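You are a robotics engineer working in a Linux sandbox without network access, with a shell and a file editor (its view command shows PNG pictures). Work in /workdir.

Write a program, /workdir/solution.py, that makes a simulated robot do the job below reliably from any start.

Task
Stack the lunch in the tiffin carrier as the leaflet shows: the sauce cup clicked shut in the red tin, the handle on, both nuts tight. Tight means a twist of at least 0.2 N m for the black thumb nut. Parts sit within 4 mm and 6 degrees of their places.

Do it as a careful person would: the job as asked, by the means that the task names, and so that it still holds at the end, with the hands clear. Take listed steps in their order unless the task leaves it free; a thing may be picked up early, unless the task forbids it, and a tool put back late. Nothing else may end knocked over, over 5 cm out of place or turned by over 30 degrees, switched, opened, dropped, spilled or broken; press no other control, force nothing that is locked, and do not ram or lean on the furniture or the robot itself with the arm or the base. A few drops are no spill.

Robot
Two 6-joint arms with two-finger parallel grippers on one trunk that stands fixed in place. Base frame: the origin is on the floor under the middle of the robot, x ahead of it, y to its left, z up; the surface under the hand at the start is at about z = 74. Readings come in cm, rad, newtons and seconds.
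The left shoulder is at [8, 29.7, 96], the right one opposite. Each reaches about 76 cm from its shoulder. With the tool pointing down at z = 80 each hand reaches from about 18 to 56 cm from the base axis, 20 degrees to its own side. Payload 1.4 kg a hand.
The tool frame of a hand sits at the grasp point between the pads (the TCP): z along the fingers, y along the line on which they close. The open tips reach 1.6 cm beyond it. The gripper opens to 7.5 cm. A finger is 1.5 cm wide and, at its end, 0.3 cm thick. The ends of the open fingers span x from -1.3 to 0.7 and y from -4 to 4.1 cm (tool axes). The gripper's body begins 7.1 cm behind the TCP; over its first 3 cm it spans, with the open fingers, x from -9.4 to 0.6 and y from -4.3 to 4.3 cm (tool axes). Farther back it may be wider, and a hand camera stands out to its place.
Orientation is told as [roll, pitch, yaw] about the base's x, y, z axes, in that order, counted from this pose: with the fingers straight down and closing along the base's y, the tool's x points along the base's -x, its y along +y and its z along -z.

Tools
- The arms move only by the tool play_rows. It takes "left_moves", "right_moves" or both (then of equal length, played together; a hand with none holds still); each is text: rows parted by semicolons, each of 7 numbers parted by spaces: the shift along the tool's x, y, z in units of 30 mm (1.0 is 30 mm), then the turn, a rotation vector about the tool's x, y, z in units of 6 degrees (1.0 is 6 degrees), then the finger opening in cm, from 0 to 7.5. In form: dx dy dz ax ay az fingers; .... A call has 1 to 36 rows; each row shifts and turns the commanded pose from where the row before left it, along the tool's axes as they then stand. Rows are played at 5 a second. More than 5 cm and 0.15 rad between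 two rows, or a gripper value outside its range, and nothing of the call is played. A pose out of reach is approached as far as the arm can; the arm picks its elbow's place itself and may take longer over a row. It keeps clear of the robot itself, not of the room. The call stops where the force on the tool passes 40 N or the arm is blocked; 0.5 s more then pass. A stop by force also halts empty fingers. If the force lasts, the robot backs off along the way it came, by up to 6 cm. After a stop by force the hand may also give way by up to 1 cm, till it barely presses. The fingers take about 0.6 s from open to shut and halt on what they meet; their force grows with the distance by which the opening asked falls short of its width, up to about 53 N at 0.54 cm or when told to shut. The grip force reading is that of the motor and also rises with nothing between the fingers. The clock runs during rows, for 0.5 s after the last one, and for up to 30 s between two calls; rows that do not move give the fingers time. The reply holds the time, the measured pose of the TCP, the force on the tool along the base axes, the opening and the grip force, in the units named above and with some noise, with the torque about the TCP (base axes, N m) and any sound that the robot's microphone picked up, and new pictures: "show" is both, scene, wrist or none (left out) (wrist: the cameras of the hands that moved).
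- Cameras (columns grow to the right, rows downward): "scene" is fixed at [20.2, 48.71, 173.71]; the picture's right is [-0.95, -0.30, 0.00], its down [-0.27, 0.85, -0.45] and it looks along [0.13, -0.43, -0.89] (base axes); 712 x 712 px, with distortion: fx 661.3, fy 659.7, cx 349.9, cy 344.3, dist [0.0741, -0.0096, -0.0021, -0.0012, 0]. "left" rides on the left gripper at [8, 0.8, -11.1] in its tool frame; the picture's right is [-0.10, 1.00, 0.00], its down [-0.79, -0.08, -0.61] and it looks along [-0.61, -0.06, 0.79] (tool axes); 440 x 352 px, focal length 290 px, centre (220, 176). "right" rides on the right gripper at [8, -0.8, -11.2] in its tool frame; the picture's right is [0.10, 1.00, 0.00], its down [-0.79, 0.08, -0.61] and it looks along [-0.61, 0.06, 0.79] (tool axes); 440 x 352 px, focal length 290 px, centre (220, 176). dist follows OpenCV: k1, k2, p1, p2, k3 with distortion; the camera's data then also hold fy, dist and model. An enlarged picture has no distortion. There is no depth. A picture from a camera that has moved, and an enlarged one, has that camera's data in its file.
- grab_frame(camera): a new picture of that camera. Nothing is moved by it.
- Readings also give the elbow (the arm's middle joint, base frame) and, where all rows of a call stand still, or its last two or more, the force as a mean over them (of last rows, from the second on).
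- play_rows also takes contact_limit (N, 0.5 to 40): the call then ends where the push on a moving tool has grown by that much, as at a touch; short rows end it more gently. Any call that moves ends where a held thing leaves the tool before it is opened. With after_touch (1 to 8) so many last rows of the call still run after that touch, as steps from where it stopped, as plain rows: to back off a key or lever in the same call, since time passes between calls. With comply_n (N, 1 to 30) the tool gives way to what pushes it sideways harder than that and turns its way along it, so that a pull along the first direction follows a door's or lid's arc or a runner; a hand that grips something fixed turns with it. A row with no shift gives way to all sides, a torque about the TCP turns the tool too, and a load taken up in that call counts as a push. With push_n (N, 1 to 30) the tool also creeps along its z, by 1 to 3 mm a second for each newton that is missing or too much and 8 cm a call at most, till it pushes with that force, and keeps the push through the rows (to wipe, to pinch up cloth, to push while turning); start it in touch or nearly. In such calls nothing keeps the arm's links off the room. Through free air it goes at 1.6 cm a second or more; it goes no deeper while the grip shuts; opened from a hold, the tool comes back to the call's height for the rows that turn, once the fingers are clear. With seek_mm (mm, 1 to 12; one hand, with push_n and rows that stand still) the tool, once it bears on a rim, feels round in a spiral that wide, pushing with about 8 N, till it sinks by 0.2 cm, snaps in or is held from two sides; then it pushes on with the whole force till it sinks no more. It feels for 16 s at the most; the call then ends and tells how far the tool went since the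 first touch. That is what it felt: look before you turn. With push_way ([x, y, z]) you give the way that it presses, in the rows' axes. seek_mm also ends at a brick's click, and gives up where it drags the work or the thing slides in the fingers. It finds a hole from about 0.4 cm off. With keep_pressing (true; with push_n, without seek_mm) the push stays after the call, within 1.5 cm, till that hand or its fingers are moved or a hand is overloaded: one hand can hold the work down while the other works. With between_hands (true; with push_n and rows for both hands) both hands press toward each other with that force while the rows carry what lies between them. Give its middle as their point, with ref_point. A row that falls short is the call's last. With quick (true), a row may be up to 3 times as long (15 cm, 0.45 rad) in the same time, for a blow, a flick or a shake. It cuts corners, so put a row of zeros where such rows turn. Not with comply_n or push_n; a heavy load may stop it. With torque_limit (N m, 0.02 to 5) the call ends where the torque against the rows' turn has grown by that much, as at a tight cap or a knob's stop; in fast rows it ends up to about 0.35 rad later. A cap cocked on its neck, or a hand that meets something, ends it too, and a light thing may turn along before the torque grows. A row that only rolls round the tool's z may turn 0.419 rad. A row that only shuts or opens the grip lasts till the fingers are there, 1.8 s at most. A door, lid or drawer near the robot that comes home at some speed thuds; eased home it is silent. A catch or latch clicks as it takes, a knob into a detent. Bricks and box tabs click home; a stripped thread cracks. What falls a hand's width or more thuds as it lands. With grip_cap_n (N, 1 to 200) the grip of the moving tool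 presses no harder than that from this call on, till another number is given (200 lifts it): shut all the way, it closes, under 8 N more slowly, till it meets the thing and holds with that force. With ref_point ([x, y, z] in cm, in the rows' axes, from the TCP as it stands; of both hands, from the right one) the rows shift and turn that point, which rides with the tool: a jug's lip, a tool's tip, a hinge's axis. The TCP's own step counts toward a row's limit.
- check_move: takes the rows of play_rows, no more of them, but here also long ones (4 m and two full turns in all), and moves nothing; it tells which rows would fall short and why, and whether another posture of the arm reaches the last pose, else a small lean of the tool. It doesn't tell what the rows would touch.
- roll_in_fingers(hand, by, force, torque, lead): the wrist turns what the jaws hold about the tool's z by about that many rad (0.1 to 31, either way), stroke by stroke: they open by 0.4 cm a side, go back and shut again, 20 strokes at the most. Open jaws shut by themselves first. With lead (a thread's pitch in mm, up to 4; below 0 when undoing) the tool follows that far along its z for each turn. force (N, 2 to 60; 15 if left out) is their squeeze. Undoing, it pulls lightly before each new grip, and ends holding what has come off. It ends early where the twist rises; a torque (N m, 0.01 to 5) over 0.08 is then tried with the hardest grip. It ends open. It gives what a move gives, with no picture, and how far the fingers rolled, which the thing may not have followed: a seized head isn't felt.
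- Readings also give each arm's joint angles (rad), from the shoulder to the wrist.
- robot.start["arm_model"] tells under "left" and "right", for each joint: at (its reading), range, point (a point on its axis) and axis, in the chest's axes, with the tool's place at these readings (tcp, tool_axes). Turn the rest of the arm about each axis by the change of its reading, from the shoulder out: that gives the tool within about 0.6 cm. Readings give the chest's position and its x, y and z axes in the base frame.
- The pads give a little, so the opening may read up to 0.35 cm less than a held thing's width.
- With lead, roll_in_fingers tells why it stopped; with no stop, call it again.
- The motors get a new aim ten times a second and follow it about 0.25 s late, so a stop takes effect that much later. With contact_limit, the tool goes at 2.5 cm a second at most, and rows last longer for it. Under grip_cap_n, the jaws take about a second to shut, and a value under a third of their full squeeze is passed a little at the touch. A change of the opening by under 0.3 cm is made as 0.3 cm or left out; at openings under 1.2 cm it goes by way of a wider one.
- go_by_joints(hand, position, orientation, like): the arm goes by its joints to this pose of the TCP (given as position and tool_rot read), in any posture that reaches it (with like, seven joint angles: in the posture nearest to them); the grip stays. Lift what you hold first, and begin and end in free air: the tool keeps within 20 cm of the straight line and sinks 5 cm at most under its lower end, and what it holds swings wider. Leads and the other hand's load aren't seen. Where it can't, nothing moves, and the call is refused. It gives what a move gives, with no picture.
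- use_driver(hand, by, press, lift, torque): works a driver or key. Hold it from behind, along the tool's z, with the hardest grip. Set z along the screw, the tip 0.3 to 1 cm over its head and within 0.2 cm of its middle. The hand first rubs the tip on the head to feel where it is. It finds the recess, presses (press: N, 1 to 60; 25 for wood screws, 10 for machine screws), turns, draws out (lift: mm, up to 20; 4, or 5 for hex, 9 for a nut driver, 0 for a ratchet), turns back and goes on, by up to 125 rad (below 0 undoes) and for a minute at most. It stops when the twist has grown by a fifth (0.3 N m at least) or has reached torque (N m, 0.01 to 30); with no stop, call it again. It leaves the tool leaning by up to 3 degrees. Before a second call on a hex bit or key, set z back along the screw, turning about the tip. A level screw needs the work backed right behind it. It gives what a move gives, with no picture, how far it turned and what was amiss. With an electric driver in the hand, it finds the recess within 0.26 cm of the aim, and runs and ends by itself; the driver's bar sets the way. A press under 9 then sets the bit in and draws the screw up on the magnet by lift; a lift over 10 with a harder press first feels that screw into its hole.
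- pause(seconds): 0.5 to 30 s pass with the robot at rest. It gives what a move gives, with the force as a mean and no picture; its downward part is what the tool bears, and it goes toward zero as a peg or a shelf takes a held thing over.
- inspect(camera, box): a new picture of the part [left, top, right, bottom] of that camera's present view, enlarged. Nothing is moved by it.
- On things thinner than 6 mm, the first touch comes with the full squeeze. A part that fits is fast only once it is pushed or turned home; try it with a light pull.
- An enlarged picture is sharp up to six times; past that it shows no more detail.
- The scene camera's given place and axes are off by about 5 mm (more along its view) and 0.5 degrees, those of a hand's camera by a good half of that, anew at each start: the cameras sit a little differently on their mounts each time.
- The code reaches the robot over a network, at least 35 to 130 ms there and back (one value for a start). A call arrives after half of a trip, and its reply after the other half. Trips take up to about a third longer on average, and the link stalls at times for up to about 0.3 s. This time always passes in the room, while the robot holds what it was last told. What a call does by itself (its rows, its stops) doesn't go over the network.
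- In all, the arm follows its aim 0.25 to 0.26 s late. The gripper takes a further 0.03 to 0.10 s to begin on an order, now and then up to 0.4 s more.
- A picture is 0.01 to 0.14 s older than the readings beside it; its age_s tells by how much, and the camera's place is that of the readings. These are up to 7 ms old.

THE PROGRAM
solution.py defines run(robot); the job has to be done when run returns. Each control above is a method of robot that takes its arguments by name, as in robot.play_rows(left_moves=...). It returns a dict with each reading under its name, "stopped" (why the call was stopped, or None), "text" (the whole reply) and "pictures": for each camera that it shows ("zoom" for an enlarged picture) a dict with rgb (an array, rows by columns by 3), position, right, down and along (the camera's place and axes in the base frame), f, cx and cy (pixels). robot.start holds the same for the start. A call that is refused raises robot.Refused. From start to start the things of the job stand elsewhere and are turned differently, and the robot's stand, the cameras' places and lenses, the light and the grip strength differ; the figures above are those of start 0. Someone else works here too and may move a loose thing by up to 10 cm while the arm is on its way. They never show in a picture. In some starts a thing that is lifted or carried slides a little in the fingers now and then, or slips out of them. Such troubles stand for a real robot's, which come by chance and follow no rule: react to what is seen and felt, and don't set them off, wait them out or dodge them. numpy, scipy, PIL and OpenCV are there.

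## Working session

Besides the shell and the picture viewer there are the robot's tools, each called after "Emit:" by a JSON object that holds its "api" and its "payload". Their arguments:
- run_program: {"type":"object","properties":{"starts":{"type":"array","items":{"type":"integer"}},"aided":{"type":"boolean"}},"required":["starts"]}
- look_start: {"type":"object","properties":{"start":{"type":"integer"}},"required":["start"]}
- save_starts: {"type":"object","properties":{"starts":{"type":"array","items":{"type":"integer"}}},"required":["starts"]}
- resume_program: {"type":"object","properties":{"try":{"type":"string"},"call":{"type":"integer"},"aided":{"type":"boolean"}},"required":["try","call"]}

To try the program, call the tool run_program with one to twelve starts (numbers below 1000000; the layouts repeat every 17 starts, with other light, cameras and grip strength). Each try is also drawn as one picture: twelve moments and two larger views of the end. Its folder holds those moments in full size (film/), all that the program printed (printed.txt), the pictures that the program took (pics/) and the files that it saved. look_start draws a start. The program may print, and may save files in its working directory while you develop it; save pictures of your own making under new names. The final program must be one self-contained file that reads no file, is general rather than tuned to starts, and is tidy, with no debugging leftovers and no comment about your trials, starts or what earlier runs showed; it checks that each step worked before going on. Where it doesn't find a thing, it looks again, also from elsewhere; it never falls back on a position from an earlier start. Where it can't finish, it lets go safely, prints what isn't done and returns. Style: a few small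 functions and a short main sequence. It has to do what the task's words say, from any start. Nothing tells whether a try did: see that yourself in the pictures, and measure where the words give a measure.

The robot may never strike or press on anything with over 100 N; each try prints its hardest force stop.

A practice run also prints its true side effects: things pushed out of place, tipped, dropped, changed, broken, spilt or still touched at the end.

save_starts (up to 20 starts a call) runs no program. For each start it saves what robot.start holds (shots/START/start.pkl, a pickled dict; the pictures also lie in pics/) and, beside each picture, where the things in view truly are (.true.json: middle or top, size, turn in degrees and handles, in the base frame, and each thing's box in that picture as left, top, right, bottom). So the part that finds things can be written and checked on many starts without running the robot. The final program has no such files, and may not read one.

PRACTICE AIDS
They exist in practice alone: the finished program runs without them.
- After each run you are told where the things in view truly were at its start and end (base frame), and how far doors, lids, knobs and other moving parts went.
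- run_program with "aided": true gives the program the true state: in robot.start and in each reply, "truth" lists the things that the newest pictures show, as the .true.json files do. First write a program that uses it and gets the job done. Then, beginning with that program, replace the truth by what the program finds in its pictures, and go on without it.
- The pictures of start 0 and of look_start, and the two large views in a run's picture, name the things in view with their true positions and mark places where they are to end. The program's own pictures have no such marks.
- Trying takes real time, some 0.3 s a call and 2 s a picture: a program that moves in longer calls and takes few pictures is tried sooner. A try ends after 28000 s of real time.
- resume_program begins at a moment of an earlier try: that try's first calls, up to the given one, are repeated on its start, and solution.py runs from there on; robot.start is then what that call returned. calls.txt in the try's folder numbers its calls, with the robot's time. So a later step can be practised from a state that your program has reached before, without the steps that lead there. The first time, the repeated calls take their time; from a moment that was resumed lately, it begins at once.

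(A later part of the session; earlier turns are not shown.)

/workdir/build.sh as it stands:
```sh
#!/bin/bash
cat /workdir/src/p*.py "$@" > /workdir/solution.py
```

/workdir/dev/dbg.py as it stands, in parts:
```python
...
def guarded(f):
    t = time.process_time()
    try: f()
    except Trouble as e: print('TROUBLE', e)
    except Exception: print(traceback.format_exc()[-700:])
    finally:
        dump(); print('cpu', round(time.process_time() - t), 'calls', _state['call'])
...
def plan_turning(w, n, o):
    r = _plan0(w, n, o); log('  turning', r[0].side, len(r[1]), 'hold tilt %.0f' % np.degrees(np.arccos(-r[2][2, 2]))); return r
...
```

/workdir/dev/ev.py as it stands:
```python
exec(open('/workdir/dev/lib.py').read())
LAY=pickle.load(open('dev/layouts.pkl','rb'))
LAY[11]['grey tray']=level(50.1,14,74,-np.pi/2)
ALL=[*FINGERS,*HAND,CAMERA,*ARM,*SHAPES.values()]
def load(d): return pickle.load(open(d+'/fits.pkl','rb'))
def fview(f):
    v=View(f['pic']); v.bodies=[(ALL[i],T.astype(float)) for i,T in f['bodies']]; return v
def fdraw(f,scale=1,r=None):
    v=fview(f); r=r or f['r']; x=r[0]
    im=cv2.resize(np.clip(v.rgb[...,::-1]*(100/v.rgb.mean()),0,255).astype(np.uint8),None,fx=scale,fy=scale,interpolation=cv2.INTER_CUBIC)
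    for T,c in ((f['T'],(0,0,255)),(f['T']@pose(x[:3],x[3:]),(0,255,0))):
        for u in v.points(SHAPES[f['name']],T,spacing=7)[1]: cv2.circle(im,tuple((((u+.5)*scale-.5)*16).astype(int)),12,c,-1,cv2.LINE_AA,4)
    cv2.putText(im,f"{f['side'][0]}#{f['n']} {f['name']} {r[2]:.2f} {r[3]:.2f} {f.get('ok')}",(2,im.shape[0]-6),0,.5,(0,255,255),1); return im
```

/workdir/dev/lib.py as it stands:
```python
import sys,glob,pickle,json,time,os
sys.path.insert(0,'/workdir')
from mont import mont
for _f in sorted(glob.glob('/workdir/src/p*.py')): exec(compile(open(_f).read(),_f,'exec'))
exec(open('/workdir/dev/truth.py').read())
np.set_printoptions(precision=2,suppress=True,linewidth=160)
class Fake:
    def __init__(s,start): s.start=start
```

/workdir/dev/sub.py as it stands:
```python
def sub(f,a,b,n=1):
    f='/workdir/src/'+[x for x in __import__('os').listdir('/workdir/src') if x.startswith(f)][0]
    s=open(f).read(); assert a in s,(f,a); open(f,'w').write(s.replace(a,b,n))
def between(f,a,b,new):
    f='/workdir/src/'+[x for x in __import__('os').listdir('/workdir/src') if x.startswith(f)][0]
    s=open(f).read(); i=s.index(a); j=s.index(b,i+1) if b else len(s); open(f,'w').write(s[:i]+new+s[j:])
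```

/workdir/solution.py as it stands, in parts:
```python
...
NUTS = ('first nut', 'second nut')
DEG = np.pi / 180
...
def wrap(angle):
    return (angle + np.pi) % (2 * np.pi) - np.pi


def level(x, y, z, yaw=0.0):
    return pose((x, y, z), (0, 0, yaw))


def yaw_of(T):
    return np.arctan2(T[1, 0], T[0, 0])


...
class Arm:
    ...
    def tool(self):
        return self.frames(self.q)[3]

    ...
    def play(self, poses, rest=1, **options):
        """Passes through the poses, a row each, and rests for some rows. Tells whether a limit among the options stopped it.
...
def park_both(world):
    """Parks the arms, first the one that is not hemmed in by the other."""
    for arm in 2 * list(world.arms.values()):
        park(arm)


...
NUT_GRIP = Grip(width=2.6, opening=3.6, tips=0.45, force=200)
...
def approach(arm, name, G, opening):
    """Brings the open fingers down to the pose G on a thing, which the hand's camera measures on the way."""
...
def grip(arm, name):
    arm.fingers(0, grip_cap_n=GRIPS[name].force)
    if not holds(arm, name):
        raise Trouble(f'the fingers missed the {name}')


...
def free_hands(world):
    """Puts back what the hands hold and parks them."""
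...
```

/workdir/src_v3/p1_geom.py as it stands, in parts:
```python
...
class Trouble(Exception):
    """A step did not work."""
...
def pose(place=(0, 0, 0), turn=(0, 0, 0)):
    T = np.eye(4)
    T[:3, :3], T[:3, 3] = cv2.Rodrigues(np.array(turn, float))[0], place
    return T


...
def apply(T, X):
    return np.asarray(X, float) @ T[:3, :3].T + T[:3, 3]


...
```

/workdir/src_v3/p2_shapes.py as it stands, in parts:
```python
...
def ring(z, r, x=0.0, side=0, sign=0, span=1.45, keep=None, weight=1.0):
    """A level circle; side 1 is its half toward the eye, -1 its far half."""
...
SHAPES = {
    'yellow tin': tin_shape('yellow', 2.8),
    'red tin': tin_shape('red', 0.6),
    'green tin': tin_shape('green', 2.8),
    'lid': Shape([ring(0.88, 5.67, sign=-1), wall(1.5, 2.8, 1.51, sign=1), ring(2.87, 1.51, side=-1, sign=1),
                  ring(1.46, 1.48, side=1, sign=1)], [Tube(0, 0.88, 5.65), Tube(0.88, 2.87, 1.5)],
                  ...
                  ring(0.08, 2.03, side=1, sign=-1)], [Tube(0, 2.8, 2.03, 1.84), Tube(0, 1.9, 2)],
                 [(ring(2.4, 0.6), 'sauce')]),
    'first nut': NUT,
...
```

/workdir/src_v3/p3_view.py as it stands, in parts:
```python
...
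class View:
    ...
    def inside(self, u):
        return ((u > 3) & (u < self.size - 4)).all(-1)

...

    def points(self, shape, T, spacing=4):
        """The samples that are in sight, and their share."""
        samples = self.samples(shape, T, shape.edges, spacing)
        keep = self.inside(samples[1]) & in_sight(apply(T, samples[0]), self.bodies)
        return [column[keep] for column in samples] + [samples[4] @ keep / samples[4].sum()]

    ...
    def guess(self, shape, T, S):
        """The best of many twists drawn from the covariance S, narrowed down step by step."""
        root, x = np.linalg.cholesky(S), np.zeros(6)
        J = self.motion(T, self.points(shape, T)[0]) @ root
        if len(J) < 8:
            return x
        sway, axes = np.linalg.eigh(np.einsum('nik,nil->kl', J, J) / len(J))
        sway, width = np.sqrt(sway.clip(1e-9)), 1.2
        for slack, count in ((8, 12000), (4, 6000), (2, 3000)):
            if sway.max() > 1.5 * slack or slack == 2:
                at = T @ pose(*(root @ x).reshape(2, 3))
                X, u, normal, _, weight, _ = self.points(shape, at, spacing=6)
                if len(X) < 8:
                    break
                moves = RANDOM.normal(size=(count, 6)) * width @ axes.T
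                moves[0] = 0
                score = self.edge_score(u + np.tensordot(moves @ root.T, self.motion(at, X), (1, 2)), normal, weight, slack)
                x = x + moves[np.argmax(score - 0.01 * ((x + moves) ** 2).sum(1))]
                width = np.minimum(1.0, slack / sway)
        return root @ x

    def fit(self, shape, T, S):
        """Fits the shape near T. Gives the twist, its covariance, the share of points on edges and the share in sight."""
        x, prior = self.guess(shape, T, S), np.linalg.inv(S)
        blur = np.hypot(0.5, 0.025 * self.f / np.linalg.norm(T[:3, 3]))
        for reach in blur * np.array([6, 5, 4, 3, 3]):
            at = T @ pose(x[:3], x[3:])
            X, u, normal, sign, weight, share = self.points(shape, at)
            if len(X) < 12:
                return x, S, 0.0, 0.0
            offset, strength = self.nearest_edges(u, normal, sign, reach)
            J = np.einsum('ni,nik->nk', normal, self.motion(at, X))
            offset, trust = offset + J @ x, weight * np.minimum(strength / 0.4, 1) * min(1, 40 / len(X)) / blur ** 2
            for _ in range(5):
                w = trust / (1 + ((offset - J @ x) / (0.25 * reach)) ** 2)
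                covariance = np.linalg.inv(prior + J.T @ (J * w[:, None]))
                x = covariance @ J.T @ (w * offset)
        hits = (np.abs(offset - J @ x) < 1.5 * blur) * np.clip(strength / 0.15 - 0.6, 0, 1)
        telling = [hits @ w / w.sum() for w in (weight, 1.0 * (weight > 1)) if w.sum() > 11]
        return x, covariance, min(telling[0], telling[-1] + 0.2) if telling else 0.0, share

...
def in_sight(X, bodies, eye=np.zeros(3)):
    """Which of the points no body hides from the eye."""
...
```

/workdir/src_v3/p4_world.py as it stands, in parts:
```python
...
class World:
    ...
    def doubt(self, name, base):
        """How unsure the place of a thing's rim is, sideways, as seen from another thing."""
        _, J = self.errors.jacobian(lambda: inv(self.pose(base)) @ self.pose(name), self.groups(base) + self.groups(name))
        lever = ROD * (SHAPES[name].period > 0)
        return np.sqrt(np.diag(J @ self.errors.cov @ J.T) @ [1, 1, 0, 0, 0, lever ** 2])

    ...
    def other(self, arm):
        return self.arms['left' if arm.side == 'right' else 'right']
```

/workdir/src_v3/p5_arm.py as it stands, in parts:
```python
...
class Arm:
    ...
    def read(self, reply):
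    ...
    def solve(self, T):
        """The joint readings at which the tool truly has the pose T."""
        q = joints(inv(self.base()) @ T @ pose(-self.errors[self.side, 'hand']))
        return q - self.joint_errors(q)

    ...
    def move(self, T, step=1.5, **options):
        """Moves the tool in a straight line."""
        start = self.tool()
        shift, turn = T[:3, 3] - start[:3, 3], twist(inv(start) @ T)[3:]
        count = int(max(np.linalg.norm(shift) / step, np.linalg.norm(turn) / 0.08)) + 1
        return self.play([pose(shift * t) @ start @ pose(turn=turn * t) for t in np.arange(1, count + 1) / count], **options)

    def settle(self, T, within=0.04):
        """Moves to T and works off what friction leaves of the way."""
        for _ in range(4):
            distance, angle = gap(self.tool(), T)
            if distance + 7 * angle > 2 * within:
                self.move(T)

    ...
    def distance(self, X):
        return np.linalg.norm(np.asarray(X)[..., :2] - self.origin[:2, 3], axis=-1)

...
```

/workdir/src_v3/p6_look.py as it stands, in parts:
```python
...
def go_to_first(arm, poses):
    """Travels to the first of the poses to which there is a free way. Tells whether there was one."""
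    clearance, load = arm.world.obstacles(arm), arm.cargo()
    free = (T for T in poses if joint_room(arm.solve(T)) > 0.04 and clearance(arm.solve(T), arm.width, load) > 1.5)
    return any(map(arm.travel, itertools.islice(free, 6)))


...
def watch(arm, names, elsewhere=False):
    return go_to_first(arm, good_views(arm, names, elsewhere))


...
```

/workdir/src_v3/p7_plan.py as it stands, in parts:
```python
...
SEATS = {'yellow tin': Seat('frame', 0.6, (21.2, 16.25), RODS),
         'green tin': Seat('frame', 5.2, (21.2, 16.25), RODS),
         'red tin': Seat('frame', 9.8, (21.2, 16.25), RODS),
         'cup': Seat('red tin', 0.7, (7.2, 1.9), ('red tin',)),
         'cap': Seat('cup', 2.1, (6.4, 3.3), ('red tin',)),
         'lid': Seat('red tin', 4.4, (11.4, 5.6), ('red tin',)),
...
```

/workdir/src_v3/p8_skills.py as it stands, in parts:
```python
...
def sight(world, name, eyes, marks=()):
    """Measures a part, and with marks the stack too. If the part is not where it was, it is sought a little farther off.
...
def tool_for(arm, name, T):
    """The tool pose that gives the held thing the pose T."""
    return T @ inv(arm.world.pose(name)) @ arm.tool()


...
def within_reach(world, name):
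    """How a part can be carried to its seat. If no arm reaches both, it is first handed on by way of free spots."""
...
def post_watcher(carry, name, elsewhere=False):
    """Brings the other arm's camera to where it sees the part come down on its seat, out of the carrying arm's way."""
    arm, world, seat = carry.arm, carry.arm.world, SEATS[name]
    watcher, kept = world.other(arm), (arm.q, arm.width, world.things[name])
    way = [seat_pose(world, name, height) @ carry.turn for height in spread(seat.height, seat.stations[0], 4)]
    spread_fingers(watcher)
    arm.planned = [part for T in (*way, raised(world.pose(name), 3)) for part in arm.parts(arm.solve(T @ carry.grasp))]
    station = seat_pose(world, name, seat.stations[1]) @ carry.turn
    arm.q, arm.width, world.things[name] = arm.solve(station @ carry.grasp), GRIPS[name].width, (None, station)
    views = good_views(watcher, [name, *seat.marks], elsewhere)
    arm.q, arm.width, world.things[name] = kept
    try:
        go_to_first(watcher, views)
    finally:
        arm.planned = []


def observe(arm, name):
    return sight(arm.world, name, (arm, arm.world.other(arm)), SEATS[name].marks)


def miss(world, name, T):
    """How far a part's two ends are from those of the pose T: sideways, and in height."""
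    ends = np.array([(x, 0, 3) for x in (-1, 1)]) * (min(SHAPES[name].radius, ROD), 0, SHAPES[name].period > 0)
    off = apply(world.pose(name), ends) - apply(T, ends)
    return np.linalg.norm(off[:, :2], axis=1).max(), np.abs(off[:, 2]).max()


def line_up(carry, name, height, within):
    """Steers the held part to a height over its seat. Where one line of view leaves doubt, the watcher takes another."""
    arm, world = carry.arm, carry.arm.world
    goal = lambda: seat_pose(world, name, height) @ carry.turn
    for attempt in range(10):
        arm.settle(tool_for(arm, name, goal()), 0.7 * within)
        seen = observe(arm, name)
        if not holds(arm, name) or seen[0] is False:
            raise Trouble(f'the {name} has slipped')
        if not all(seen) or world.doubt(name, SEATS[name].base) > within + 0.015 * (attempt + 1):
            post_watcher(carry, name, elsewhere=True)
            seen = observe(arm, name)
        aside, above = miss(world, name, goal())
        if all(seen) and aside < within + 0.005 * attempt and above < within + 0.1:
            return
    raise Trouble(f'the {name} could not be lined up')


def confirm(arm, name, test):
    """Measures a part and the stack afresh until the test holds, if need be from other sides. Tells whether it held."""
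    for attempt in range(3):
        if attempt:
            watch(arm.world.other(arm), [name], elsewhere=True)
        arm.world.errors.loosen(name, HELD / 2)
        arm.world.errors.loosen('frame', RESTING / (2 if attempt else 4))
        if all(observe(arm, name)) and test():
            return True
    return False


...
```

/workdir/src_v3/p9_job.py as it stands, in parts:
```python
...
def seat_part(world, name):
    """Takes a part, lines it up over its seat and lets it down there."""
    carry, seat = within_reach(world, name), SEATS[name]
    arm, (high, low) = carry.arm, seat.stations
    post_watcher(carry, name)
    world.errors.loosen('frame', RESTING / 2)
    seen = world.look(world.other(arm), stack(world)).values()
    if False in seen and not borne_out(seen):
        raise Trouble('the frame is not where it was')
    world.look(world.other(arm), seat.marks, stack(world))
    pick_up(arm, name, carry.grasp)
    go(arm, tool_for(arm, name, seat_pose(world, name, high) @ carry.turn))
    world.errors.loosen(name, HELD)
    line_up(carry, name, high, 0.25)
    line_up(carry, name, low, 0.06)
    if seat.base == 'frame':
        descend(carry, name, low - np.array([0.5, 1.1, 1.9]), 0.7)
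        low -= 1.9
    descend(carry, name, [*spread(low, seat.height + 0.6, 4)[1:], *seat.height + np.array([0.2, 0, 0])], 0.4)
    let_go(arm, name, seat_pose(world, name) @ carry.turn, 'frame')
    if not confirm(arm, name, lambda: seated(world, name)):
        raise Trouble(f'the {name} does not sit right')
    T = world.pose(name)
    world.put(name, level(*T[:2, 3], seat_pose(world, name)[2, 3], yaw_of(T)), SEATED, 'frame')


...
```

```bash
cd /workdir && cat dev/sub.py && cat > /tmp/e.py <<'EOF'
exec(open('/workdir/dev/sub.py').read())
sub('p8','''        arm.settle(tool_for(arm, name, goal()), 0.7 * within)
''','''        arm.move(tool_for(arm, name, goal()))
        arm.settle(tool_for(arm, name, goal()), 0.7 * within)
''',1)
sub('p8','''    """Brings the other arm's camera to where it sees the part come down on its seat, out of the carrying arm's way."""
''','''    """Brings the other arm's camera to where it sees the part come down on its seat, out of the carrying arm's way.

    Tells whether there was such a place.
    """
''',1)
sub('p8','''        go_to_first(watcher, views)
''','''        return go_to_first(watcher, views)
''',1)
between('p8','def observe(arm, name):','def miss(','''def watched_carry(world, name):
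    """A way to carry a part to its seat that leaves the other arm a place to watch from. That arm is brought there."""
    for _ in range(6):
        carry = within_reach(world, name)
        if post_watcher(carry, name):
            return carry
        carry.arm.tried.append(world.pose(name) @ carry.grasp)
    raise Trouble(f'the seat of the {name} cannot be watched')


def observe(arm, name, marks):
    return sight(arm.world, name, (arm, arm.world.other(arm)), marks)


''')
sub('p8','''    arm, world = carry.arm, carry.arm.world
    goal = lambda''','''    arm, world, seat = carry.arm, carry.arm.world, SEATS[name]
    goal = lambda''',1)
sub('p8','seen = observe(arm, name)','seen = observe(arm, name, seat.marks)',2)
sub('p8','world.doubt(name, SEATS[name].base)','world.doubt(name, seat.base)',1)
sub('p8','''    for attempt in range(3):
        if attempt:
            watch(arm.world.other(arm), [name], elsewhere=True)
''','''    marks = ['frame'] if SEATS[name].base == 'frame' else SEATS[name].marks
    for attempt in range(3):
        if attempt:
            watch(arm.world.other(arm), [name, *marks], elsewhere=True)
''',1)
sub('p8','all(observe(arm, name)) and','all(observe(arm, name, marks)) and',1)
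sub('p9','''    carry, seat = within_reach(world, name), SEATS[name]
    arm, (high, low) = carry.arm, seat.stations
    post_watcher(carry, name)
''','''    carry, seat = watched_carry(world, name), SEATS[name]
    arm, (high, low) = carry.arm, seat.stations
''',1)
sub('p2',"[(ring(2.4, 0.6), 'sauce')]),","[(ring(2.4, 0.6), 'sauce')], share=0.48),",1)
sub('p3','''    def points(self, shape, T, spacing=4):
        """The samples that are in sight, and their share."""
        samples = self.samples(shape, T, shape.edges, spacing)
        keep = self.inside(samples[1]) & in_sight(apply(T, samples[0]), self.bodies)
''','''    def points(self, shape, expected, x=np.zeros(6), spacing=4):
        """The samples in sight after a twist x from the expected pose, and their share.

        What hides them is judged at the expected distance.
        """
        T = expected @ pose(x[:3], x[3:])
        samples = self.samples(shape, T, shape.edges, spacing)
        scale = np.linalg.norm(expected[:3, 3]) / np.linalg.norm(T[:3, 3])
        keep = self.inside(samples[1]) & in_sight(scale * apply(T, samples[0]), self.bodies)
''',1)
sub('p3','self.points(shape, at, spacing=6)','self.points(shape, T, root @ x, spacing=6)',1)
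sub('p3','self.points(shape, at)','self.points(shape, T, x)',1)
EOF
python3 /tmp/e.py && cat > /tmp/t2.py <<'EOF'
exec(open('/workdir/dev/ev.py').read())
import collections
C=collections.Counter(); rng=np.random.default_rng(1); odd=[]
for s in sys.argv[1:]:
    for f in load(f'runs/023_start{s}'):
        if f['mode']!='measure' or f['name'] in ('left','right'): continue
        rod='rod' in f['name']
        if f.get('ok') is True and rng.random()>(0.3 if rod else 0.12): continue
        v=fview(f); name=f['name']; S=f['S']
        x,cov,hits,share=v.fit(SHAPES[name],f['T'],S)
        vague=np.trace(S[:3,:3])>1
        ok=None if share < (0.5 if vague else 0.15 if name == 'frame' else 0.25) else bool(hits > (0.7 if vague else SHAPES[name].share) and x @ np.linalg.solve(S, x) < 30)
        C['rod' if rod else 'other',str(f.get('ok')),str(ok)]+=1
        if f.get('ok') is True and ok is False: odd.append((s,f['n'],name,round(f['r'][2],2),round(hits,2)))
print(sorted(C.items())); print(odd)
EOF
(python3 /tmp/t2.py 53 67 52 > /tmp/o1 &  python3 /tmp/t2.py 66 61 54 > /tmp/o2; wait); cat /tmp/o1 /tmp/o2
```

```text
def sub(f,a,b,n=1):
    f='/workdir/src/'+[x for x in __import__('os').listdir('/workdir/src') if x.startswith(f)][0]
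    s=open(f).read(); assert a in s,(f,a); open(f,'w').write(s.replace(a,b,n))
def between(f,a,b,new):
    f='/workdir/src/'+[x for x in __import__('os').listdir('/workdir/src') if x.startswith(f)][0]
    s=open(f).read(); i=s.index(a); j=s.index(b,i+1) if b else len(s); open(f,'w').write(s[:i]+new+s[j:])
[(('other', 'False', 'False'), 52), (('other', 'False', 'None'), 1), (('other', 'False', 'True'), 5), (('other', 'None', 'None'), 376), (('other', 'None', 'True'), 1), (('other', 'True', 'False'), 1), (('other', 'True', 'True'), 211), (('rod', 'False', 'False'), 22), (('rod', 'False', 'None'), 10), (('rod', 'False', 'True'), 13), (('rod', 'None', 'False'), 1), (('rod', 'None', 'None'), 30), (('rod', 'None', 'True'), 12), (('rod', 'True', 'False'), 3), (('rod', 'True', 'True'), 116)]
[('53', 161, 'first rod', np.float64(1.0), np.float64(0.63)), ('67', 284, 'lid', np.float64(0.6), np.float64(0.6)), ('52', 177, 'second rod', np.float64(0.85), np.float64(0.64)), ('52', 191, 'second rod', np.float64(0.96), np.float64(0.68))]
[(('other', 'False', 'False'), 14), (('other', 'False', 'None'), 2), (('other', 'False', 'True'), 7), (('other', 'None', 'None'), 416), (('other', 'None', 'True'), 3), (('other', 'True', 'True'), 225), (('rod', 'False', 'False'), 10), (('rod', 'False', 'None'), 8), (('rod', 'False', 'True'), 3), (('rod', 'None', 'False'), 1), (('rod', 'None', 'None'), 19), (('rod', 'None', 'True'), 30), (('rod', 'True', 'False'), 1), (('rod', 'True', 'None'), 1), (('rod', 'True', 'True'), 92)]
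[('54', 180, 'second rod', np.float64(0.9), np.float64(0.68))]
```

```bash
cd /workdir && cat > dev/tight.py <<'EOF'

_run1 = run
def probe(w, nut, other):
    park_both(w)
    arm, grasps, hold = plan_turning(w, nut, other)
    approach(w.other(arm), other, hold, NUT_GRIP.opening); grip(w.other(arm), other)
    approach(arm, nut, grasps[0], NUT_GRIP.opening); grip(arm, nut)
    up = level(*w.pose(nut)[:3, 3], yaw_of(w.pose('frame'))); out = []; y0 = yaw_of(arm.tool())
    def tq():
        r = w.robot.last; c = up[:3, 3] - arm.tool()[:3, 3]
        return r[arm.side + '_torque'][2] - np.cross(c / 100, r[arm.side + '_wrist_force'])[2]
    out.append(f'0:{tq():.2f}')
    for k in range(1, 9):
        arm.play([up @ level(0, 0, 0, -2.5 * k * DEG) @ grasps[0]], rest=2)
        out.append(f'{np.degrees(wrap(y0 - yaw_of(arm.tool()))):.0f}:{tq():.2f}')
    print(nut, ' '.join(out)); free_hands(w)
def run(robot):
    _run1(robot); w = _state['world']
    def more():
        probe(w, *NUTS); probe(w, *NUTS[::-1])
    guarded(more)
EOF
./build.sh dev/dbg.py dev/tight.py && python3 -c "import ast;ast.parse(open('solution.py').read())" && timeout 570 dev/sims.sh 2 14 2>&1 | tail -8; cat dev/sims.sh
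```

```text
2 ok yel:w 11 9 w gre:w 8 7 red:w 4 4 cup:w 3 2 cap:w 3 2 lid:w 4 3 han:w 7 6 fir:w 4 3 sec:R w x 13 11 w l30 r31 calls 510 t 156
14 ok yel:w 11 9 w gre:w 9 7 w red:w 8 6 cup:w 3 3 cap:w 3 2 lid:w 4 3 han:w 13 10 w fir:R w 4 4 sec:w 4 3 r23 l32 calls 509 t 141
#!/bin/bash
export OMP_NUM_THREADS=1; cd /workdir; A=(); B=(); i=0
for k in ${@:-$(seq 0 16)}; do if ((i++%2)); then B+=($k); else A+=($k); fi; done
python3 dev/sim.py ${A[@]} > /tmp/o1 2>&1 & python3 dev/sim.py ${B[@]} > /tmp/o2 2>&1; wait; cat /tmp/o1 /tmp/o2 | sort -n
```

Emit:
{"api": "run_program", "payload": {"starts": [68,73,75,80,82,70,84,77,69,71,72,83], "aided": false}}

```text
start 68: the program ran to its end; ended at 2234 s after 1063 calls; force stops 0; side effects: none; picture: runs/024_start68/film.png
truly, at the start (base frame, cm): tiffin frame middle [44.3, -5.1, 83.6], turned -159.0 degrees; yellow rice tin middle [32.2, 19.7, 76.9], turned -93.0 degrees; green adobo tin middle [46.2, 19.0, 76.9], turned -93.0 degrees; red sauce tin middle [29.9, -41.8, 76.9], turned -88.0 degrees; sauce cup middle [30.0, 35.5, 75.8], turned 30.0 degrees; tiffin lid middle [45.0, -44.1, 75.9], turned -34.0 degrees; carrying handle middle [36.3, -27.5, 78.5], turned 2.0 degrees; sauce cup lid middle [38.8, 32.9, 74.9], turned 87.0 degrees; black thumb nut middle [44.3, 36.0, 75.2], turned 97.0 degrees; black thumb nut middle [52.2, 29.7, 75.2], turned -87.0 degrees; brown tray middle [36.8, -37.5, 75.0], turned -88.0 degrees; grey tray middle [39.4, 23.4, 74.7], turned -93.0 degrees
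truly, at the end (base frame, cm): tiffin frame middle [34.5, -3.5, 83.6], turned -94.0 degrees; yellow rice tin middle [34.4, -3.5, 77.1], turned -94.0 degrees; green adobo tin middle [34.4, -3.6, 81.7], turned -95.0 degrees; red sauce tin middle [34.5, -3.5, 86.3], turned 85.0 degrees; tiffin lid middle [34.4, -3.5, 89.7], turned 6.0 degrees; carrying handle middle [34.5, -3.5, 92.5], turned 85.0 degrees; black thumb nut middle [35.0, 3.5, 92.7], turned 45.0 degrees; black thumb nut middle [33.9, -10.4, 92.7], turned -169.0 degrees; brown tray middle [36.8, -37.5, 75.0], turned -88.0 degrees; grey tray middle [39.4, 23.4, 74.7], turned -93.0 degrees
Trouble: the first nut did not come down tight
ALL DONE []
cpu 255 calls 979
first nut 0:0.06 0:0.48 3:0.66 7:0.66 10:0.60 13:0.51 16:0.50 18:0.43 20:0.39
second nut 0:0.06 1:0.42 5:0.44 6:0.74 9:0.87 13:0.88 16:0.76 18:0.77 21:0.64
cpu 19 calls 1063

start 73: the program ran to its end; ended at 2502 s after 1230 calls; force stops 0; side effects: none; picture: runs/024_start73/film.png
truly, at the start (base frame, cm): tiffin frame middle [44.8, -23.1, 83.6], turned -85.0 degrees; yellow rice tin middle [38.9, 2.8, 76.9], turned -91.0 degrees; green adobo tin middle [52.9, 2.7, 76.9], turned -91.0 degrees; red sauce tin middle [41.6, -55.8, 76.9], turned -84.0 degrees; sauce cup middle [37.1, 16.3, 75.8], turned 89.0 degrees; tiffin lid middle [55.2, -52.8, 75.9], turned 173.0 degrees; carrying handle middle [47.1, -41.1, 78.5], turned 6.0 degrees; sauce cup lid middle [45.1, 16.2, 74.9], turned 89.0 degrees; black thumb nut middle [50.9, 16.2, 75.2], turned 89.0 degrees; black thumb nut middle [56.4, 16.1, 75.2], turned 89.0 degrees; brown tray middle [48.2, -51.0, 75.0], turned -84.0 degrees; grey tray middle [46.0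, 6.7, 74.7], turned -91.0 degrees
truly, at the end (base frame, cm): tiffin frame middle [36.9, -17.3, 83.6], turned -72.0 degrees; yellow rice tin middle [37.0, -17.3, 77.1], turned -73.0 degrees; green adobo tin middle [36.9, -17.2, 81.7], turned -73.0 degrees; red sauce tin middle [37.0, -17.4, 86.3], turned -73.0 degrees; tiffin lid middle [36.9, -17.4, 89.7], turned -155.0 degrees; carrying handle middle [36.9, -17.3, 92.5], turned 107.0 degrees; black thumb nut middle [34.8, -10.6, 92.7], turned -10.0 degrees; black thumb nut middle [39.0, -24.0, 92.7], turned -57.0 degrees; brown tray middle [48.2, -51.0, 75.0], turned -84.0 degrees
Trouble: the fingers missed the green tin
Trouble: the fingers missed the green tin
ALL DONE []
cpu 300 calls 1146
first nut 0:0.10 0:0.43 2:0.86 7:0.89 10:0.81 14:0.81 15:0.75 18:0.68 21:0.59
second nut 0:0.01 0:0.37 4:0.53 7:0.57 9:0.56 13:0.60 15:0.54 17:0.63 20:0.69
cpu 16 calls 1230

start 75: the program ran to its end; ended at 540 s after 297 calls; force stops 0; side effects: none; picture: runs/024_start75/film.png
truly, at the start (base frame, cm): tiffin frame middle [39.4, -0.4, 83.6], turned -93.0 degrees; yellow rice tin middle [28.9, 23.0, 76.9], turned -91.0 degrees; green adobo tin middle [42.9, 22.8, 76.9], turned -91.0 degrees; red sauce tin middle [31.4, -34.6, 76.9], turned -93.0 degrees; sauce cup middle [27.1, 36.5, 75.8], turned 89.0 degrees; tiffin lid middle [45.7, -33.7, 75.9], turned -107.0 degrees; carrying handle middle [39.1, -21.0, 78.5], turned -3.0 degrees; sauce cup lid middle [35.1, 36.4, 74.9], turned 89.0 degrees; black thumb nut middle [40.9, 36.3, 75.2], turned 89.0 degrees; black thumb nut middle [47.8, 38.1, 75.2], turned 83.0 degrees; grey tray middle [35.9, 26.9, 74.7], turned -91.0 degrees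; brown tray middle [38.6, -31.0, 75.0], turned -93.0 degrees
truly, at the end (base frame, cm): tiffin frame middle [39.4, -0.4, 83.6], turned -93.0 degrees; yellow rice tin middle [28.9, 23.0, 76.9], turned -91.0 degrees; green adobo tin middle [42.9, 22.8, 76.9], turned -91.0 degrees; red sauce tin middle [31.4, -34.6, 76.9], turned -93.0 degrees; sauce cup middle [27.1, 36.5, 75.8], turned 89.0 degrees; tiffin lid middle [45.7, -33.7, 75.9], turned -107.0 degrees; carrying handle middle [39.1, -21.0, 78.5], turned -3.0 degrees; sauce cup lid middle [35.1, 36.4, 74.9], turned 89.0 degrees; black thumb nut middle [40.9, 36.3, 75.2], turned 89.0 degrees; black thumb nut middle [47.8, 38.1, 75.2], turned 83.0 degrees; brown tray middle [38.6, -31.0, 75.0], turned -93.0 degrees; grey tray middle [35.9, 26.9, 74.7], turned -91.0 degrees
Trouble: the yellow tin is not to be seen
Trouble: the yellow tin is not to be seen
Trouble: the yellow tin is not to be seen
Trouble: the yellow tin is not to be seen
Trouble: the yellow tin is not to be seen
Trouble: the yellow tin is not to be seen
UNDONE [('survey',)]
cpu 122 calls 297
~~~~~~~~~~~^^^^^^^^^^^^^^^
  File "solution.py", line 1747, in plan_turning
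    r = _plan0(w, n, o); log('  turning', r[0].side, len(r[1]), 'hold tilt %.0f' % np.degrees(np.arccos(-r[2][2, 2]))); return r
  File "solution.py", line 1213, in plan_turning
    options, T = [], seat_pose(world, other)
                     ~~~~~~~~~^^^^^^^^^^^^^^
  File "solution.py", line 1134, in seat_pose
    return raised(level(*world.pose(seat.base)[:3, 3], yaw_of(world.pose(seat.base))), seat.height if height is None else height)
                         ~~~~~~~~~~^^^^^^^^^^^
  File "solution.py", line 571, in pose
    carrier, T = self.things[name]
                 ~~~~~~~~~~~^^^^^^
KeyError: 'second rod'

cpu 0 calls 297

start 80: the program ran to its end; ended at 2181 s after 1012 calls; force stops 0; side effects: none; picture: runs/024_start80/film.png
truly, at the start (base frame, cm): tiffin frame middle [46.3, -2.8, 83.6], turned 39.0 degrees; yellow rice tin middle [36.3, 24.3, 76.9], turned -87.0 degrees; green adobo tin middle [50.2, 24.9, 76.9], turned -87.0 degrees; red sauce tin middle [39.9, -39.5, 76.9], turned -86.0 degrees; sauce cup middle [33.7, 37.7, 75.8], turned 93.0 degrees; tiffin lid middle [53.9, -39.6, 75.9], turned 94.0 degrees; carrying handle middle [46.0, -25.1, 78.5], turned 4.0 degrees; sauce cup lid middle [41.7, 38.1, 74.9], turned 93.0 degrees; black thumb nut middle [47.5, 38.3, 75.2], turned 93.0 degrees; black thumb nut middle [55.0, 40.9, 75.2], turned -151.0 degrees; grey tray middle [43.1, 28.6, 74.7], turned -87.0 degrees; brown tray middle [46.6, -35.1, 75.0], turned -86.0 degrees
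truly, at the end (base frame, cm): tiffin frame middle [35.7, 0.3, 83.6], turned 71.0 degrees; yellow rice tin middle [35.7, 0.2, 77.1], turned -110.0 degrees; green adobo tin middle [35.8, 0.3, 81.7], turned -110.0 degrees; red sauce tin middle [35.6, 0.3, 86.3], turned -109.0 degrees; sauce cup middle [35.6, 0.3, 85.9], turned 118.0 degrees; tiffin lid middle [35.7, 0.3, 89.7], turned 130.0 degrees; carrying handle middle [35.7, 0.3, 92.5], turned 71.0 degrees; black thumb nut middle [38.0, 6.9, 92.7], turned -28.0 degrees; black thumb nut middle [33.4, -6.3, 92.7], turned 124.0 degrees; brown tray middle [46.6, -35.1, 75.0], turned -86.0 degrees; grey tray middle [43.1, 28.6, 74.7], turned -87.0 degrees
Trouble: stopped in row 6 (left hand): the held thing left the tool; the commanded pose is now the measured one
ALL DONE []
cpu 266 calls 931
first nut 0:-0.09 2:0.11 5:0.12 8:0.02 9:0.18 11:0.40 13:0.79 17:0.85 19:0.93
second nut 0:-0.03 0:0.37 3:0.72 8:0.51 10:0.49 12:0.43 15:0.41 17:0.33 20:0.25
cpu 20 calls 1012

start 82: the program ran to its end; ended at 2170 s after 1040 calls; force stops 0; side effects: none; picture: runs/024_start82/film.png
truly, at the start (base frame, cm): tiffin frame middle [55.3, -8.8, 83.6], turned -42.0 degrees; yellow rice tin middle [40.5, 19.4, 76.9], turned -93.0 degrees; green adobo tin middle [54.4, 18.5, 76.9], turned -93.0 degrees; red sauce tin middle [40.9, -40.7, 76.9], turned -101.0 degrees; sauce cup middle [39.3, 32.9, 75.8], turned 87.0 degrees; tiffin lid middle [55.2, -42.8, 75.9], turned 15.0 degrees; carrying handle middle [50.4, -28.3, 78.5], turned -11.0 degrees; sauce cup lid middle [47.3, 32.5, 74.9], turned 87.0 degrees; black thumb nut middle [53.1, 32.1, 75.2], turned 87.0 degrees; black thumb nut middle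 [58.5, 31.8, 75.2], turned 87.0 degrees; brown tray middle [48.5, -38.1, 75.0], turned -101.0 degrees; grey tray middle [47.7, 22.9, 74.7], turned -93.0 degrees
truly, at the end (base frame, cm): tiffin frame middle [36.7, -10.0, 83.6], turned -73.0 degrees; yellow rice tin middle [36.6, -9.9, 77.1], turned -74.0 degrees; green adobo tin middle [36.7, -10.0, 81.7], turned -73.0 degrees; red sauce tin middle [36.6, -10.0, 86.3], turned -73.0 degrees; tiffin lid middle [36.6, -10.0, 89.7], turned 46.0 degrees; carrying handle middle [36.6, -10.0, 92.5], turned -74.0 degrees; black thumb nut middle [34.7, -3.3, 92.7], turned -54.0 degrees; black thumb nut middle [38.7, -16.7, 92.7], turned 21.0 degrees; brown tray middle [48.5, -38.1, 75.0], turned -101.0 degrees
ALL DONE []
cpu 278 calls 959
first nut 0:0.08 0:0.57 3:0.80 7:0.84 10:0.80 13:0.76 15:0.69 18:0.62 20:0.59
second nut 0:0.02 0:0.51 4:0.53 7:0.58 10:0.59 13:0.62 15:0.66 17:0.85 20:0.93
cpu 19 calls 1040

start 70: the program ran to its end; ended at 2378 s after 1130 calls; force stops 0; side effects: none; picture: runs/024_start70/film.png
truly, at the start (base frame, cm): tiffin frame middle [47.7, -17.1, 83.6], turned 77.0 degrees; yellow rice tin middle [39.0, 9.2, 76.9], turned -83.0 degrees; green adobo tin middle [52.9, 10.9, 76.9], turned -83.0 degrees; red sauce tin middle [38.0, -51.9, 76.9], turned -87.0 degrees; sauce cup middle [35.3, 22.3, 75.8], turned 97.0 degrees; tiffin lid middle [52.4, -50.6, 75.9], turned 103.0 degrees; carrying handle middle [42.2, -37.6, 78.5], turned 13.0 degrees; sauce cup lid middle [43.3, 23.3, 74.9], turned 97.0 degrees; black thumb nut middle [49.0, 24.0, 75.2], turned 97.0 degrees; black thumb nut middle [55.3, 25.3, 75.2], turned 124.0 degrees; grey tray middle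 [45.4, 14.0, 74.7], turned -83.0 degrees; brown tray middle [44.5, -47.3, 75.0], turned -77.0 degrees
truly, at the end (base frame, cm): tiffin frame middle [31.9, -12.9, 83.6], turned 103.0 degrees; yellow rice tin middle [31.9, -13.0, 77.1], turned -77.0 degrees; green adobo tin middle [31.9, -12.9, 81.7], turned -77.0 degrees; red sauce tin middle [32.0, -12.9, 86.3], turned -77.0 degrees; sauce cup middle [32.1, -12.9, 85.9], turned -22.0 degrees; tiffin lid middle [31.9, -12.9, 89.7], turned 146.0 degrees; carrying handle middle [31.9, -12.9, 92.5], turned 103.0 degrees; sauce cup lid middle [32.1, -12.9, 87.1], turned -25.0 degrees; black thumb nut middle [30.3, -6.1, 92.7], turned -21.0 degrees; black thumb nut middle [33.5, -19.7, 92.7], turned 47.0 degrees; brown tray middle [44.5, -47.3, 75.0], turned -77.0 degrees
Trouble: the red tin is not where it was
Trouble: stopped in row 5 (right hand): the held thing left the tool; the commanded pose is now the measured one
ALL DONE []
cpu 276 calls 1047
first nut 0:-0.05 0:0.40 3:0.77 7:0.80 9:0.89 13:0.85 16:0.79 18:0.75 20:0.74
second nut 0:-0.04 1:0.33 5:0.43 8:0.52 9:0.70 13:0.63 16:0.62 19:0.54 21:0.44
cpu 20 calls 1130

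start 84: the program ran to its end; ended at 1975 s after 933 calls; force stops 0; side effects: none; picture: runs/024_start84/film.png
truly, at the start (base frame, cm): tiffin frame middle [48.1, -1.5, 83.6], turned -102.0 degrees; yellow rice tin middle [37.9, 23.3, 76.9], turned -81.0 degrees; green adobo tin middle [51.7, 25.5, 76.9], turned -81.0 degrees; red sauce tin middle [38.8, -35.6, 76.9], turned -96.0 degrees; sauce cup middle [35.1, 35.4, 75.8], turned 117.0 degrees; tiffin lid middle [52.7, -37.9, 75.9], turned 84.0 degrees; carrying handle middle [47.2, -22.3, 78.5], turned -6.0 degrees; sauce cup lid middle [41.7, 37.6, 74.9], turned 99.0 degrees; black thumb nut middle [47.4, 38.5, 75.2], turned 99.0 degrees; black thumb nut middle [51.9, 37.6, 75.2], turned 80.0 degrees; brown tray middle [46.2, -32.3, 75.0], turned -96.0 degrees; grey tray middle [44.2, 28.3, 74.7], turned -81.0 degrees
truly, at the end (base frame, cm): tiffin frame middle [34.0, 0.4, 83.6], turned -103.0 degrees; yellow rice tin middle [33.9, 0.4, 77.1], turned -103.0 degrees; green adobo tin middle [33.9, 0.3, 81.7], turned -104.0 degrees; red sauce tin middle [33.9, 0.4, 86.3], turned -104.0 degrees; tiffin lid middle [34.0, 0.5, 89.7], turned 131.0 degrees; carrying handle middle [33.9, 0.4, 92.5], turned 77.0 degrees; black thumb nut middle [32.3, -6.4, 92.7], turned 1.0 degrees; black thumb nut middle [35.6, 7.2, 92.7], turned -21.0 degrees; brown tray middle [46.2, -32.3, 75.0], turned -96.0 degrees; grey tray middle [44.2, 28.3, 74.7], turned -81.0 degrees
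ALL DONE []
cpu 221 calls 852
first nut 0:-0.02 2:-0.01 4:0.14 5:0.47 9:0.63 11:0.74 13:0.95 16:0.96 20:0.94
second nut 0:0.04 0:0.46 4:0.52 8:0.54 9:0.53 12:0.58 15:0.64 17:0.66 20:0.71
cpu 21 calls 933

start 77: the program ran to its end; ended at 2013 s after 931 calls; force stops 0; side effects: none; picture: runs/024_start77/film.png
truly, at the start (base frame, cm): tiffin frame middle [53.0, -6.7, 83.6], turned 6.0 degrees; yellow rice tin middle [39.4, 18.5, 76.9], turned -91.0 degrees; green adobo tin middle [53.4, 18.3, 76.9], turned -91.0 degrees; red sauce tin middle [44.0, -43.8, 76.9], turned -84.0 degrees; sauce cup middle [38.3, 33.1, 75.8], turned -81.0 degrees; tiffin lid middle [58.9, -46.1, 75.9], turned 172.0 degrees; carrying handle middle [49.5, -29.1, 78.5], turned 6.0 degrees; sauce cup lid middle [45.6, 31.9, 74.9], turned 89.0 degrees; black thumb nut middle [51.8, 34.2, 75.2], turned 40.0 degrees; black thumb nut middle [57.0, 33.3, 75.2], turned 50.0 degrees; grey tray middle [46.4, 22.4, 74.7], turned -91.0 degrees; brown tray middle [50.6, -39.0, 75.0], turned -84.0 degrees
truly, at the end (base frame, cm): tiffin frame middle [37.8, -1.0, 83.6], turned -80.0 degrees; yellow rice tin middle [37.8, -1.0, 77.1], turned -80.0 degrees; green adobo tin middle [37.7, -1.1, 81.7], turned -80.0 degrees; red sauce tin middle [37.8, -1.0, 86.3], turned 100.0 degrees; tiffin lid middle [37.7, -1.1, 89.7], turned -148.0 degrees; carrying handle middle [37.8, -0.9, 92.5], turned 100.0 degrees; black thumb nut middle [36.6, 5.9, 92.7], turned -139.0 degrees; black thumb nut middle [39.0, -7.9, 92.7], turned -12.0 degrees; brown tray middle [50.6, -39.0, 75.0], turned -84.0 degrees
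ALL DONE []
cpu 227 calls 849
first nut 0:-0.06 1:0.21 5:0.07 8:0.04 9:0.19 11:0.45 13:0.78 17:0.95 19:0.90
second nut 0:0.10 0:0.42 3:0.72 6:0.77 10:0.64 12:0.64 16:0.49 18:0.46 20:0.43
cpu 20 calls 931

start 69: the program ran to its end; ended at 2157 s after 1006 calls; force stops 0; side effects: none; picture: runs/024_start69/film.png
truly, at the start (base frame, cm): tiffin frame middle [47.2, 0.1, 83.6], turned 179.0 degrees; yellow rice tin middle [36.9, 25.8, 76.9], turned -89.0 degrees; green adobo tin middle [50.9, 26.0, 76.9], turned -89.0 degrees; red sauce tin middle [36.8, -33.0, 76.9], turned -93.0 degrees; sauce cup middle [36.5, 41.9, 75.8], turned 104.0 degrees; tiffin lid middle [51.2, -38.2, 75.9], turned -32.0 degrees; carrying handle middle [44.5, -19.4, 78.5], turned -3.0 degrees; sauce cup lid middle [42.7, 39.4, 74.9], turned 91.0 degrees; black thumb nut middle [48.5, 39.5, 75.2], turned 91.0 degrees; black thumb nut middle [53.4, 38.2, 75.2], turned 157.0 degrees; grey tray middle [43.8, 29.9, 74.7], turned -89.0 degrees; brown tray middle [44.0, -29.4, 75.0], turned -93.0 degrees
truly, at the end (base frame, cm): tiffin frame middle [33.8, 0.5, 83.6], turned 85.0 degrees; yellow rice tin middle [33.7, 0.5, 77.1], turned -95.0 degrees; green adobo tin middle [33.7, 0.4, 81.7], turned -95.0 degrees; red sauce tin middle [33.7, 0.5, 86.3], turned -96.0 degrees; tiffin lid middle [33.7, 0.6, 89.7], turned 36.0 degrees; carrying handle middle [33.8, 0.6, 92.5], turned 85.0 degrees; black thumb nut middle [34.4, 7.5, 92.7], turned 30.0 degrees; black thumb nut middle [33.1, -6.4, 92.7], turned 40.0 degrees; brown tray middle [44.0, -29.4, 75.0], turned -93.0 degrees; grey tray middle [43.8, 29.9, 74.7], turned -89.0 degrees
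Trouble: the lid is not where it was
ALL DONE []
cpu 248 calls 920
first nut 0:0.14 1:0.40 3:0.53 7:0.57 10:0.50 12:0.46 15:0.48 16:0.49 18:0.76
second nut 0:0.03 1:0.40 5:0.33 7:0.41 9:0.52 12:0.64 14:0.68 17:0.75 20:0.77
cpu 19 calls 1006

start 71: the program ran to its end; ended at 2258 s after 1051 calls; force stops 0; side effects: none; picture: runs/024_start71/film.png
truly, at the start (base frame, cm): tiffin frame middle [37.0, -18.9, 83.6], turned 68.0 degrees; yellow rice tin middle [30.4, 5.4, 76.9], turned -88.0 degrees; green adobo tin middle [44.4, 5.9, 76.9], turned -88.0 degrees; red sauce tin middle [31.8, -56.8, 76.9], turned -103.0 degrees; sauce cup middle [27.9, 18.8, 75.8], turned 92.0 degrees; tiffin lid middle [46.2, -57.6, 75.9], turned -171.0 degrees; carrying handle middle [41.7, -44.7, 78.5], turned -13.0 degrees; sauce cup lid middle [35.9, 19.1, 74.9], turned 92.0 degrees; black thumb nut middle [41.7, 19.3, 75.2], turned 92.0 degrees; black thumb nut middle [46.2, 18.1, 75.2], turned -47.0 degrees; brown tray middle [39.5, -54.5, 75.0], turned -103.0 degrees; grey tray middle [37.2, 9.6, 74.7], turned -88.0 degrees
truly, at the end (base frame, cm): tiffin frame middle [32.5, -14.9, 83.6], turned 82.0 degrees; yellow rice tin middle [32.4, -14.9, 77.1], turned -98.0 degrees; green adobo tin middle [32.4, -14.8, 81.7], turned -98.0 degrees; red sauce tin middle [32.4, -14.9, 86.3], turned -98.0 degrees; sauce cup middle [32.5, -14.8, 85.9], turned 25.0 degrees; tiffin lid middle [32.3, -14.9, 89.7], turned -118.0 degrees; carrying handle middle [32.4, -14.9, 92.5], turned 82.0 degrees; sauce cup lid middle [32.5, -14.8, 87.1], turned 115.0 degrees; black thumb nut middle [33.4, -8.0, 92.7], turned -42.0 degrees; black thumb nut middle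 [31.6, -21.9, 92.7], turned -107.0 degrees; brown tray middle [39.5, -54.5, 75.0], turned -103.0 degrees
ALL DONE []
cpu 301 calls 969
first nut 0:-0.04 0:0.47 3:0.66 6:0.74 9:0.83 12:0.85 15:0.84 17:0.92 19:0.97
second nut 0:0.07 1:0.45 4:0.63 7:0.64 10:0.63 12:0.67 15:0.69 17:0.77 21:0.79
cpu 18 calls 1051

start 72: the program ran to its end; ended at 2410 s after 1094 calls; force stops 0; side effects: none; picture: runs/024_start72/film.png
truly, at the start (base frame, cm): tiffin frame middle [34.9, -14.7, 83.6], turned -49.0 degrees; yellow rice tin middle [30.3, 11.0, 76.9], turned -90.0 degrees; green adobo tin middle [44.3, 11.0, 76.9], turned -90.0 degrees; red sauce tin middle [34.5, -52.2, 76.9], turned -94.0 degrees; sauce cup middle [28.3, 24.5, 75.8], turned 90.0 degrees; tiffin lid middle [48.4, -54.1, 75.9], turned 86.0 degrees; carrying handle middle [42.3, -38.7, 78.5], turned -4.0 degrees; sauce cup lid middle [36.3, 24.5, 74.9], turned 90.0 degrees; black thumb nut middle [42.1, 24.5, 75.2], turned 90.0 degrees; black thumb nut middle [47.6, 24.5, 75.2], turned 90.0 degrees; grey tray middle [37.3, 15.0, 74.7], turned -90.0 degrees
truly, at the end (base frame, cm): tiffin frame middle [32.9, -9.6, 83.6], turned -64.0 degrees; yellow rice tin middle [33.0, -9.6, 77.1], turned -64.0 degrees; green adobo tin middle [33.0, -9.5, 81.7], turned -64.0 degrees; red sauce tin middle [33.0, -9.6, 86.3], turned -65.0 degrees; tiffin lid middle [33.0, -9.5, 89.7], turned 157.0 degrees; carrying handle middle [32.9, -9.6, 92.5], turned -65.0 degrees; black thumb nut middle [36.0, -15.9, 92.7], turned 55.0 degrees; black thumb nut middle [29.9, -3.3, 92.7], turned -32.0 degrees; brown tray middle [41.7, -48.7, 75.0], turned -94.0 degrees
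Trouble: the first nut is not where it was
Trouble: the second nut could not be lined up
ALL DONE []
cpu 288 calls 1008
first nut 0:0.11 1:0.35 5:0.44 8:0.31 10:0.31 13:0.18 15:0.13 18:0.01 20:0.05
second nut 0:-0.00 1:0.50 4:0.61 8:0.58 10:0.62 12:0.62 16:0.51 18:0.50 20:0.50
cpu 21 calls 1094

start 83: the program ran to its end; ended at 2140 s after 1026 calls; force stops 0; side effects: none; picture: runs/024_start83/film.png
truly, at the start (base frame, cm): tiffin frame middle [29.2, -8.0, 83.6], turned 115.0 degrees; yellow rice tin middle [28.5, 19.8, 76.9], turned -94.0 degrees; green adobo tin middle [41.7, 19.8, 76.9], turned -87.0 degrees; red sauce tin middle [25.3, -42.2, 76.9], turned -90.0 degrees; sauce cup middle [25.8, 33.2, 75.8], turned 102.0 degrees; tiffin lid middle [40.6, -37.8, 75.9], turned -110.0 degrees; carrying handle middle [32.4, -28.2, 78.5], turned 0.0 degrees; sauce cup lid middle [33.1, 32.9, 74.9], turned 93.0 degrees; black thumb nut middle [38.9, 33.1, 75.2], turned 93.0 degrees; black thumb nut middle [47.0, 34.5, 75.2], turned -69.0 degrees; grey tray middle [34.6, 23.4, 74.7], turned -87.0 degrees; brown tray middle [32.3, -38.2, 75.0], turned -90.0 degrees; leaflet middle [67.2, 2.3, 87.3], turned -85.0 degrees
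truly, at the end (base frame, cm): tiffin frame middle [32.7, -4.3, 83.6], turned 116.0 degrees; yellow rice tin middle [32.6, -4.3, 77.1], turned -65.0 degrees; green adobo tin middle [32.7, -4.2, 81.7], turned -64.0 degrees; red sauce tin middle [32.6, -4.4, 86.3], turned 116.0 degrees; tiffin lid middle [32.7, -4.4, 89.7], turned -54.0 degrees; carrying handle middle [32.7, -4.3, 92.5], turned -64.0 degrees; black thumb nut middle [35.7, -10.6, 92.7], turned -29.0 degrees; black thumb nut middle [29.7, 2.0, 92.7], turned 167.0 degrees; brown tray middle [32.4, -38.2, 75.0], turned -90.0 degrees; grey tray middle [34.6, 23.4, 74.7], turned -87.0 degrees
ALL DONE []
cpu 239 calls 944
first nut 0:0.08 0:0.53 3:0.79 8:0.77 10:0.70 13:0.65 16:0.58 18:0.53 21:0.50
second nut 0:0.02 1:0.39 4:0.36 7:0.48 11:0.36 12:0.33 15:0.29 18:0.16 20:0.10
cpu 20 calls 1026
```

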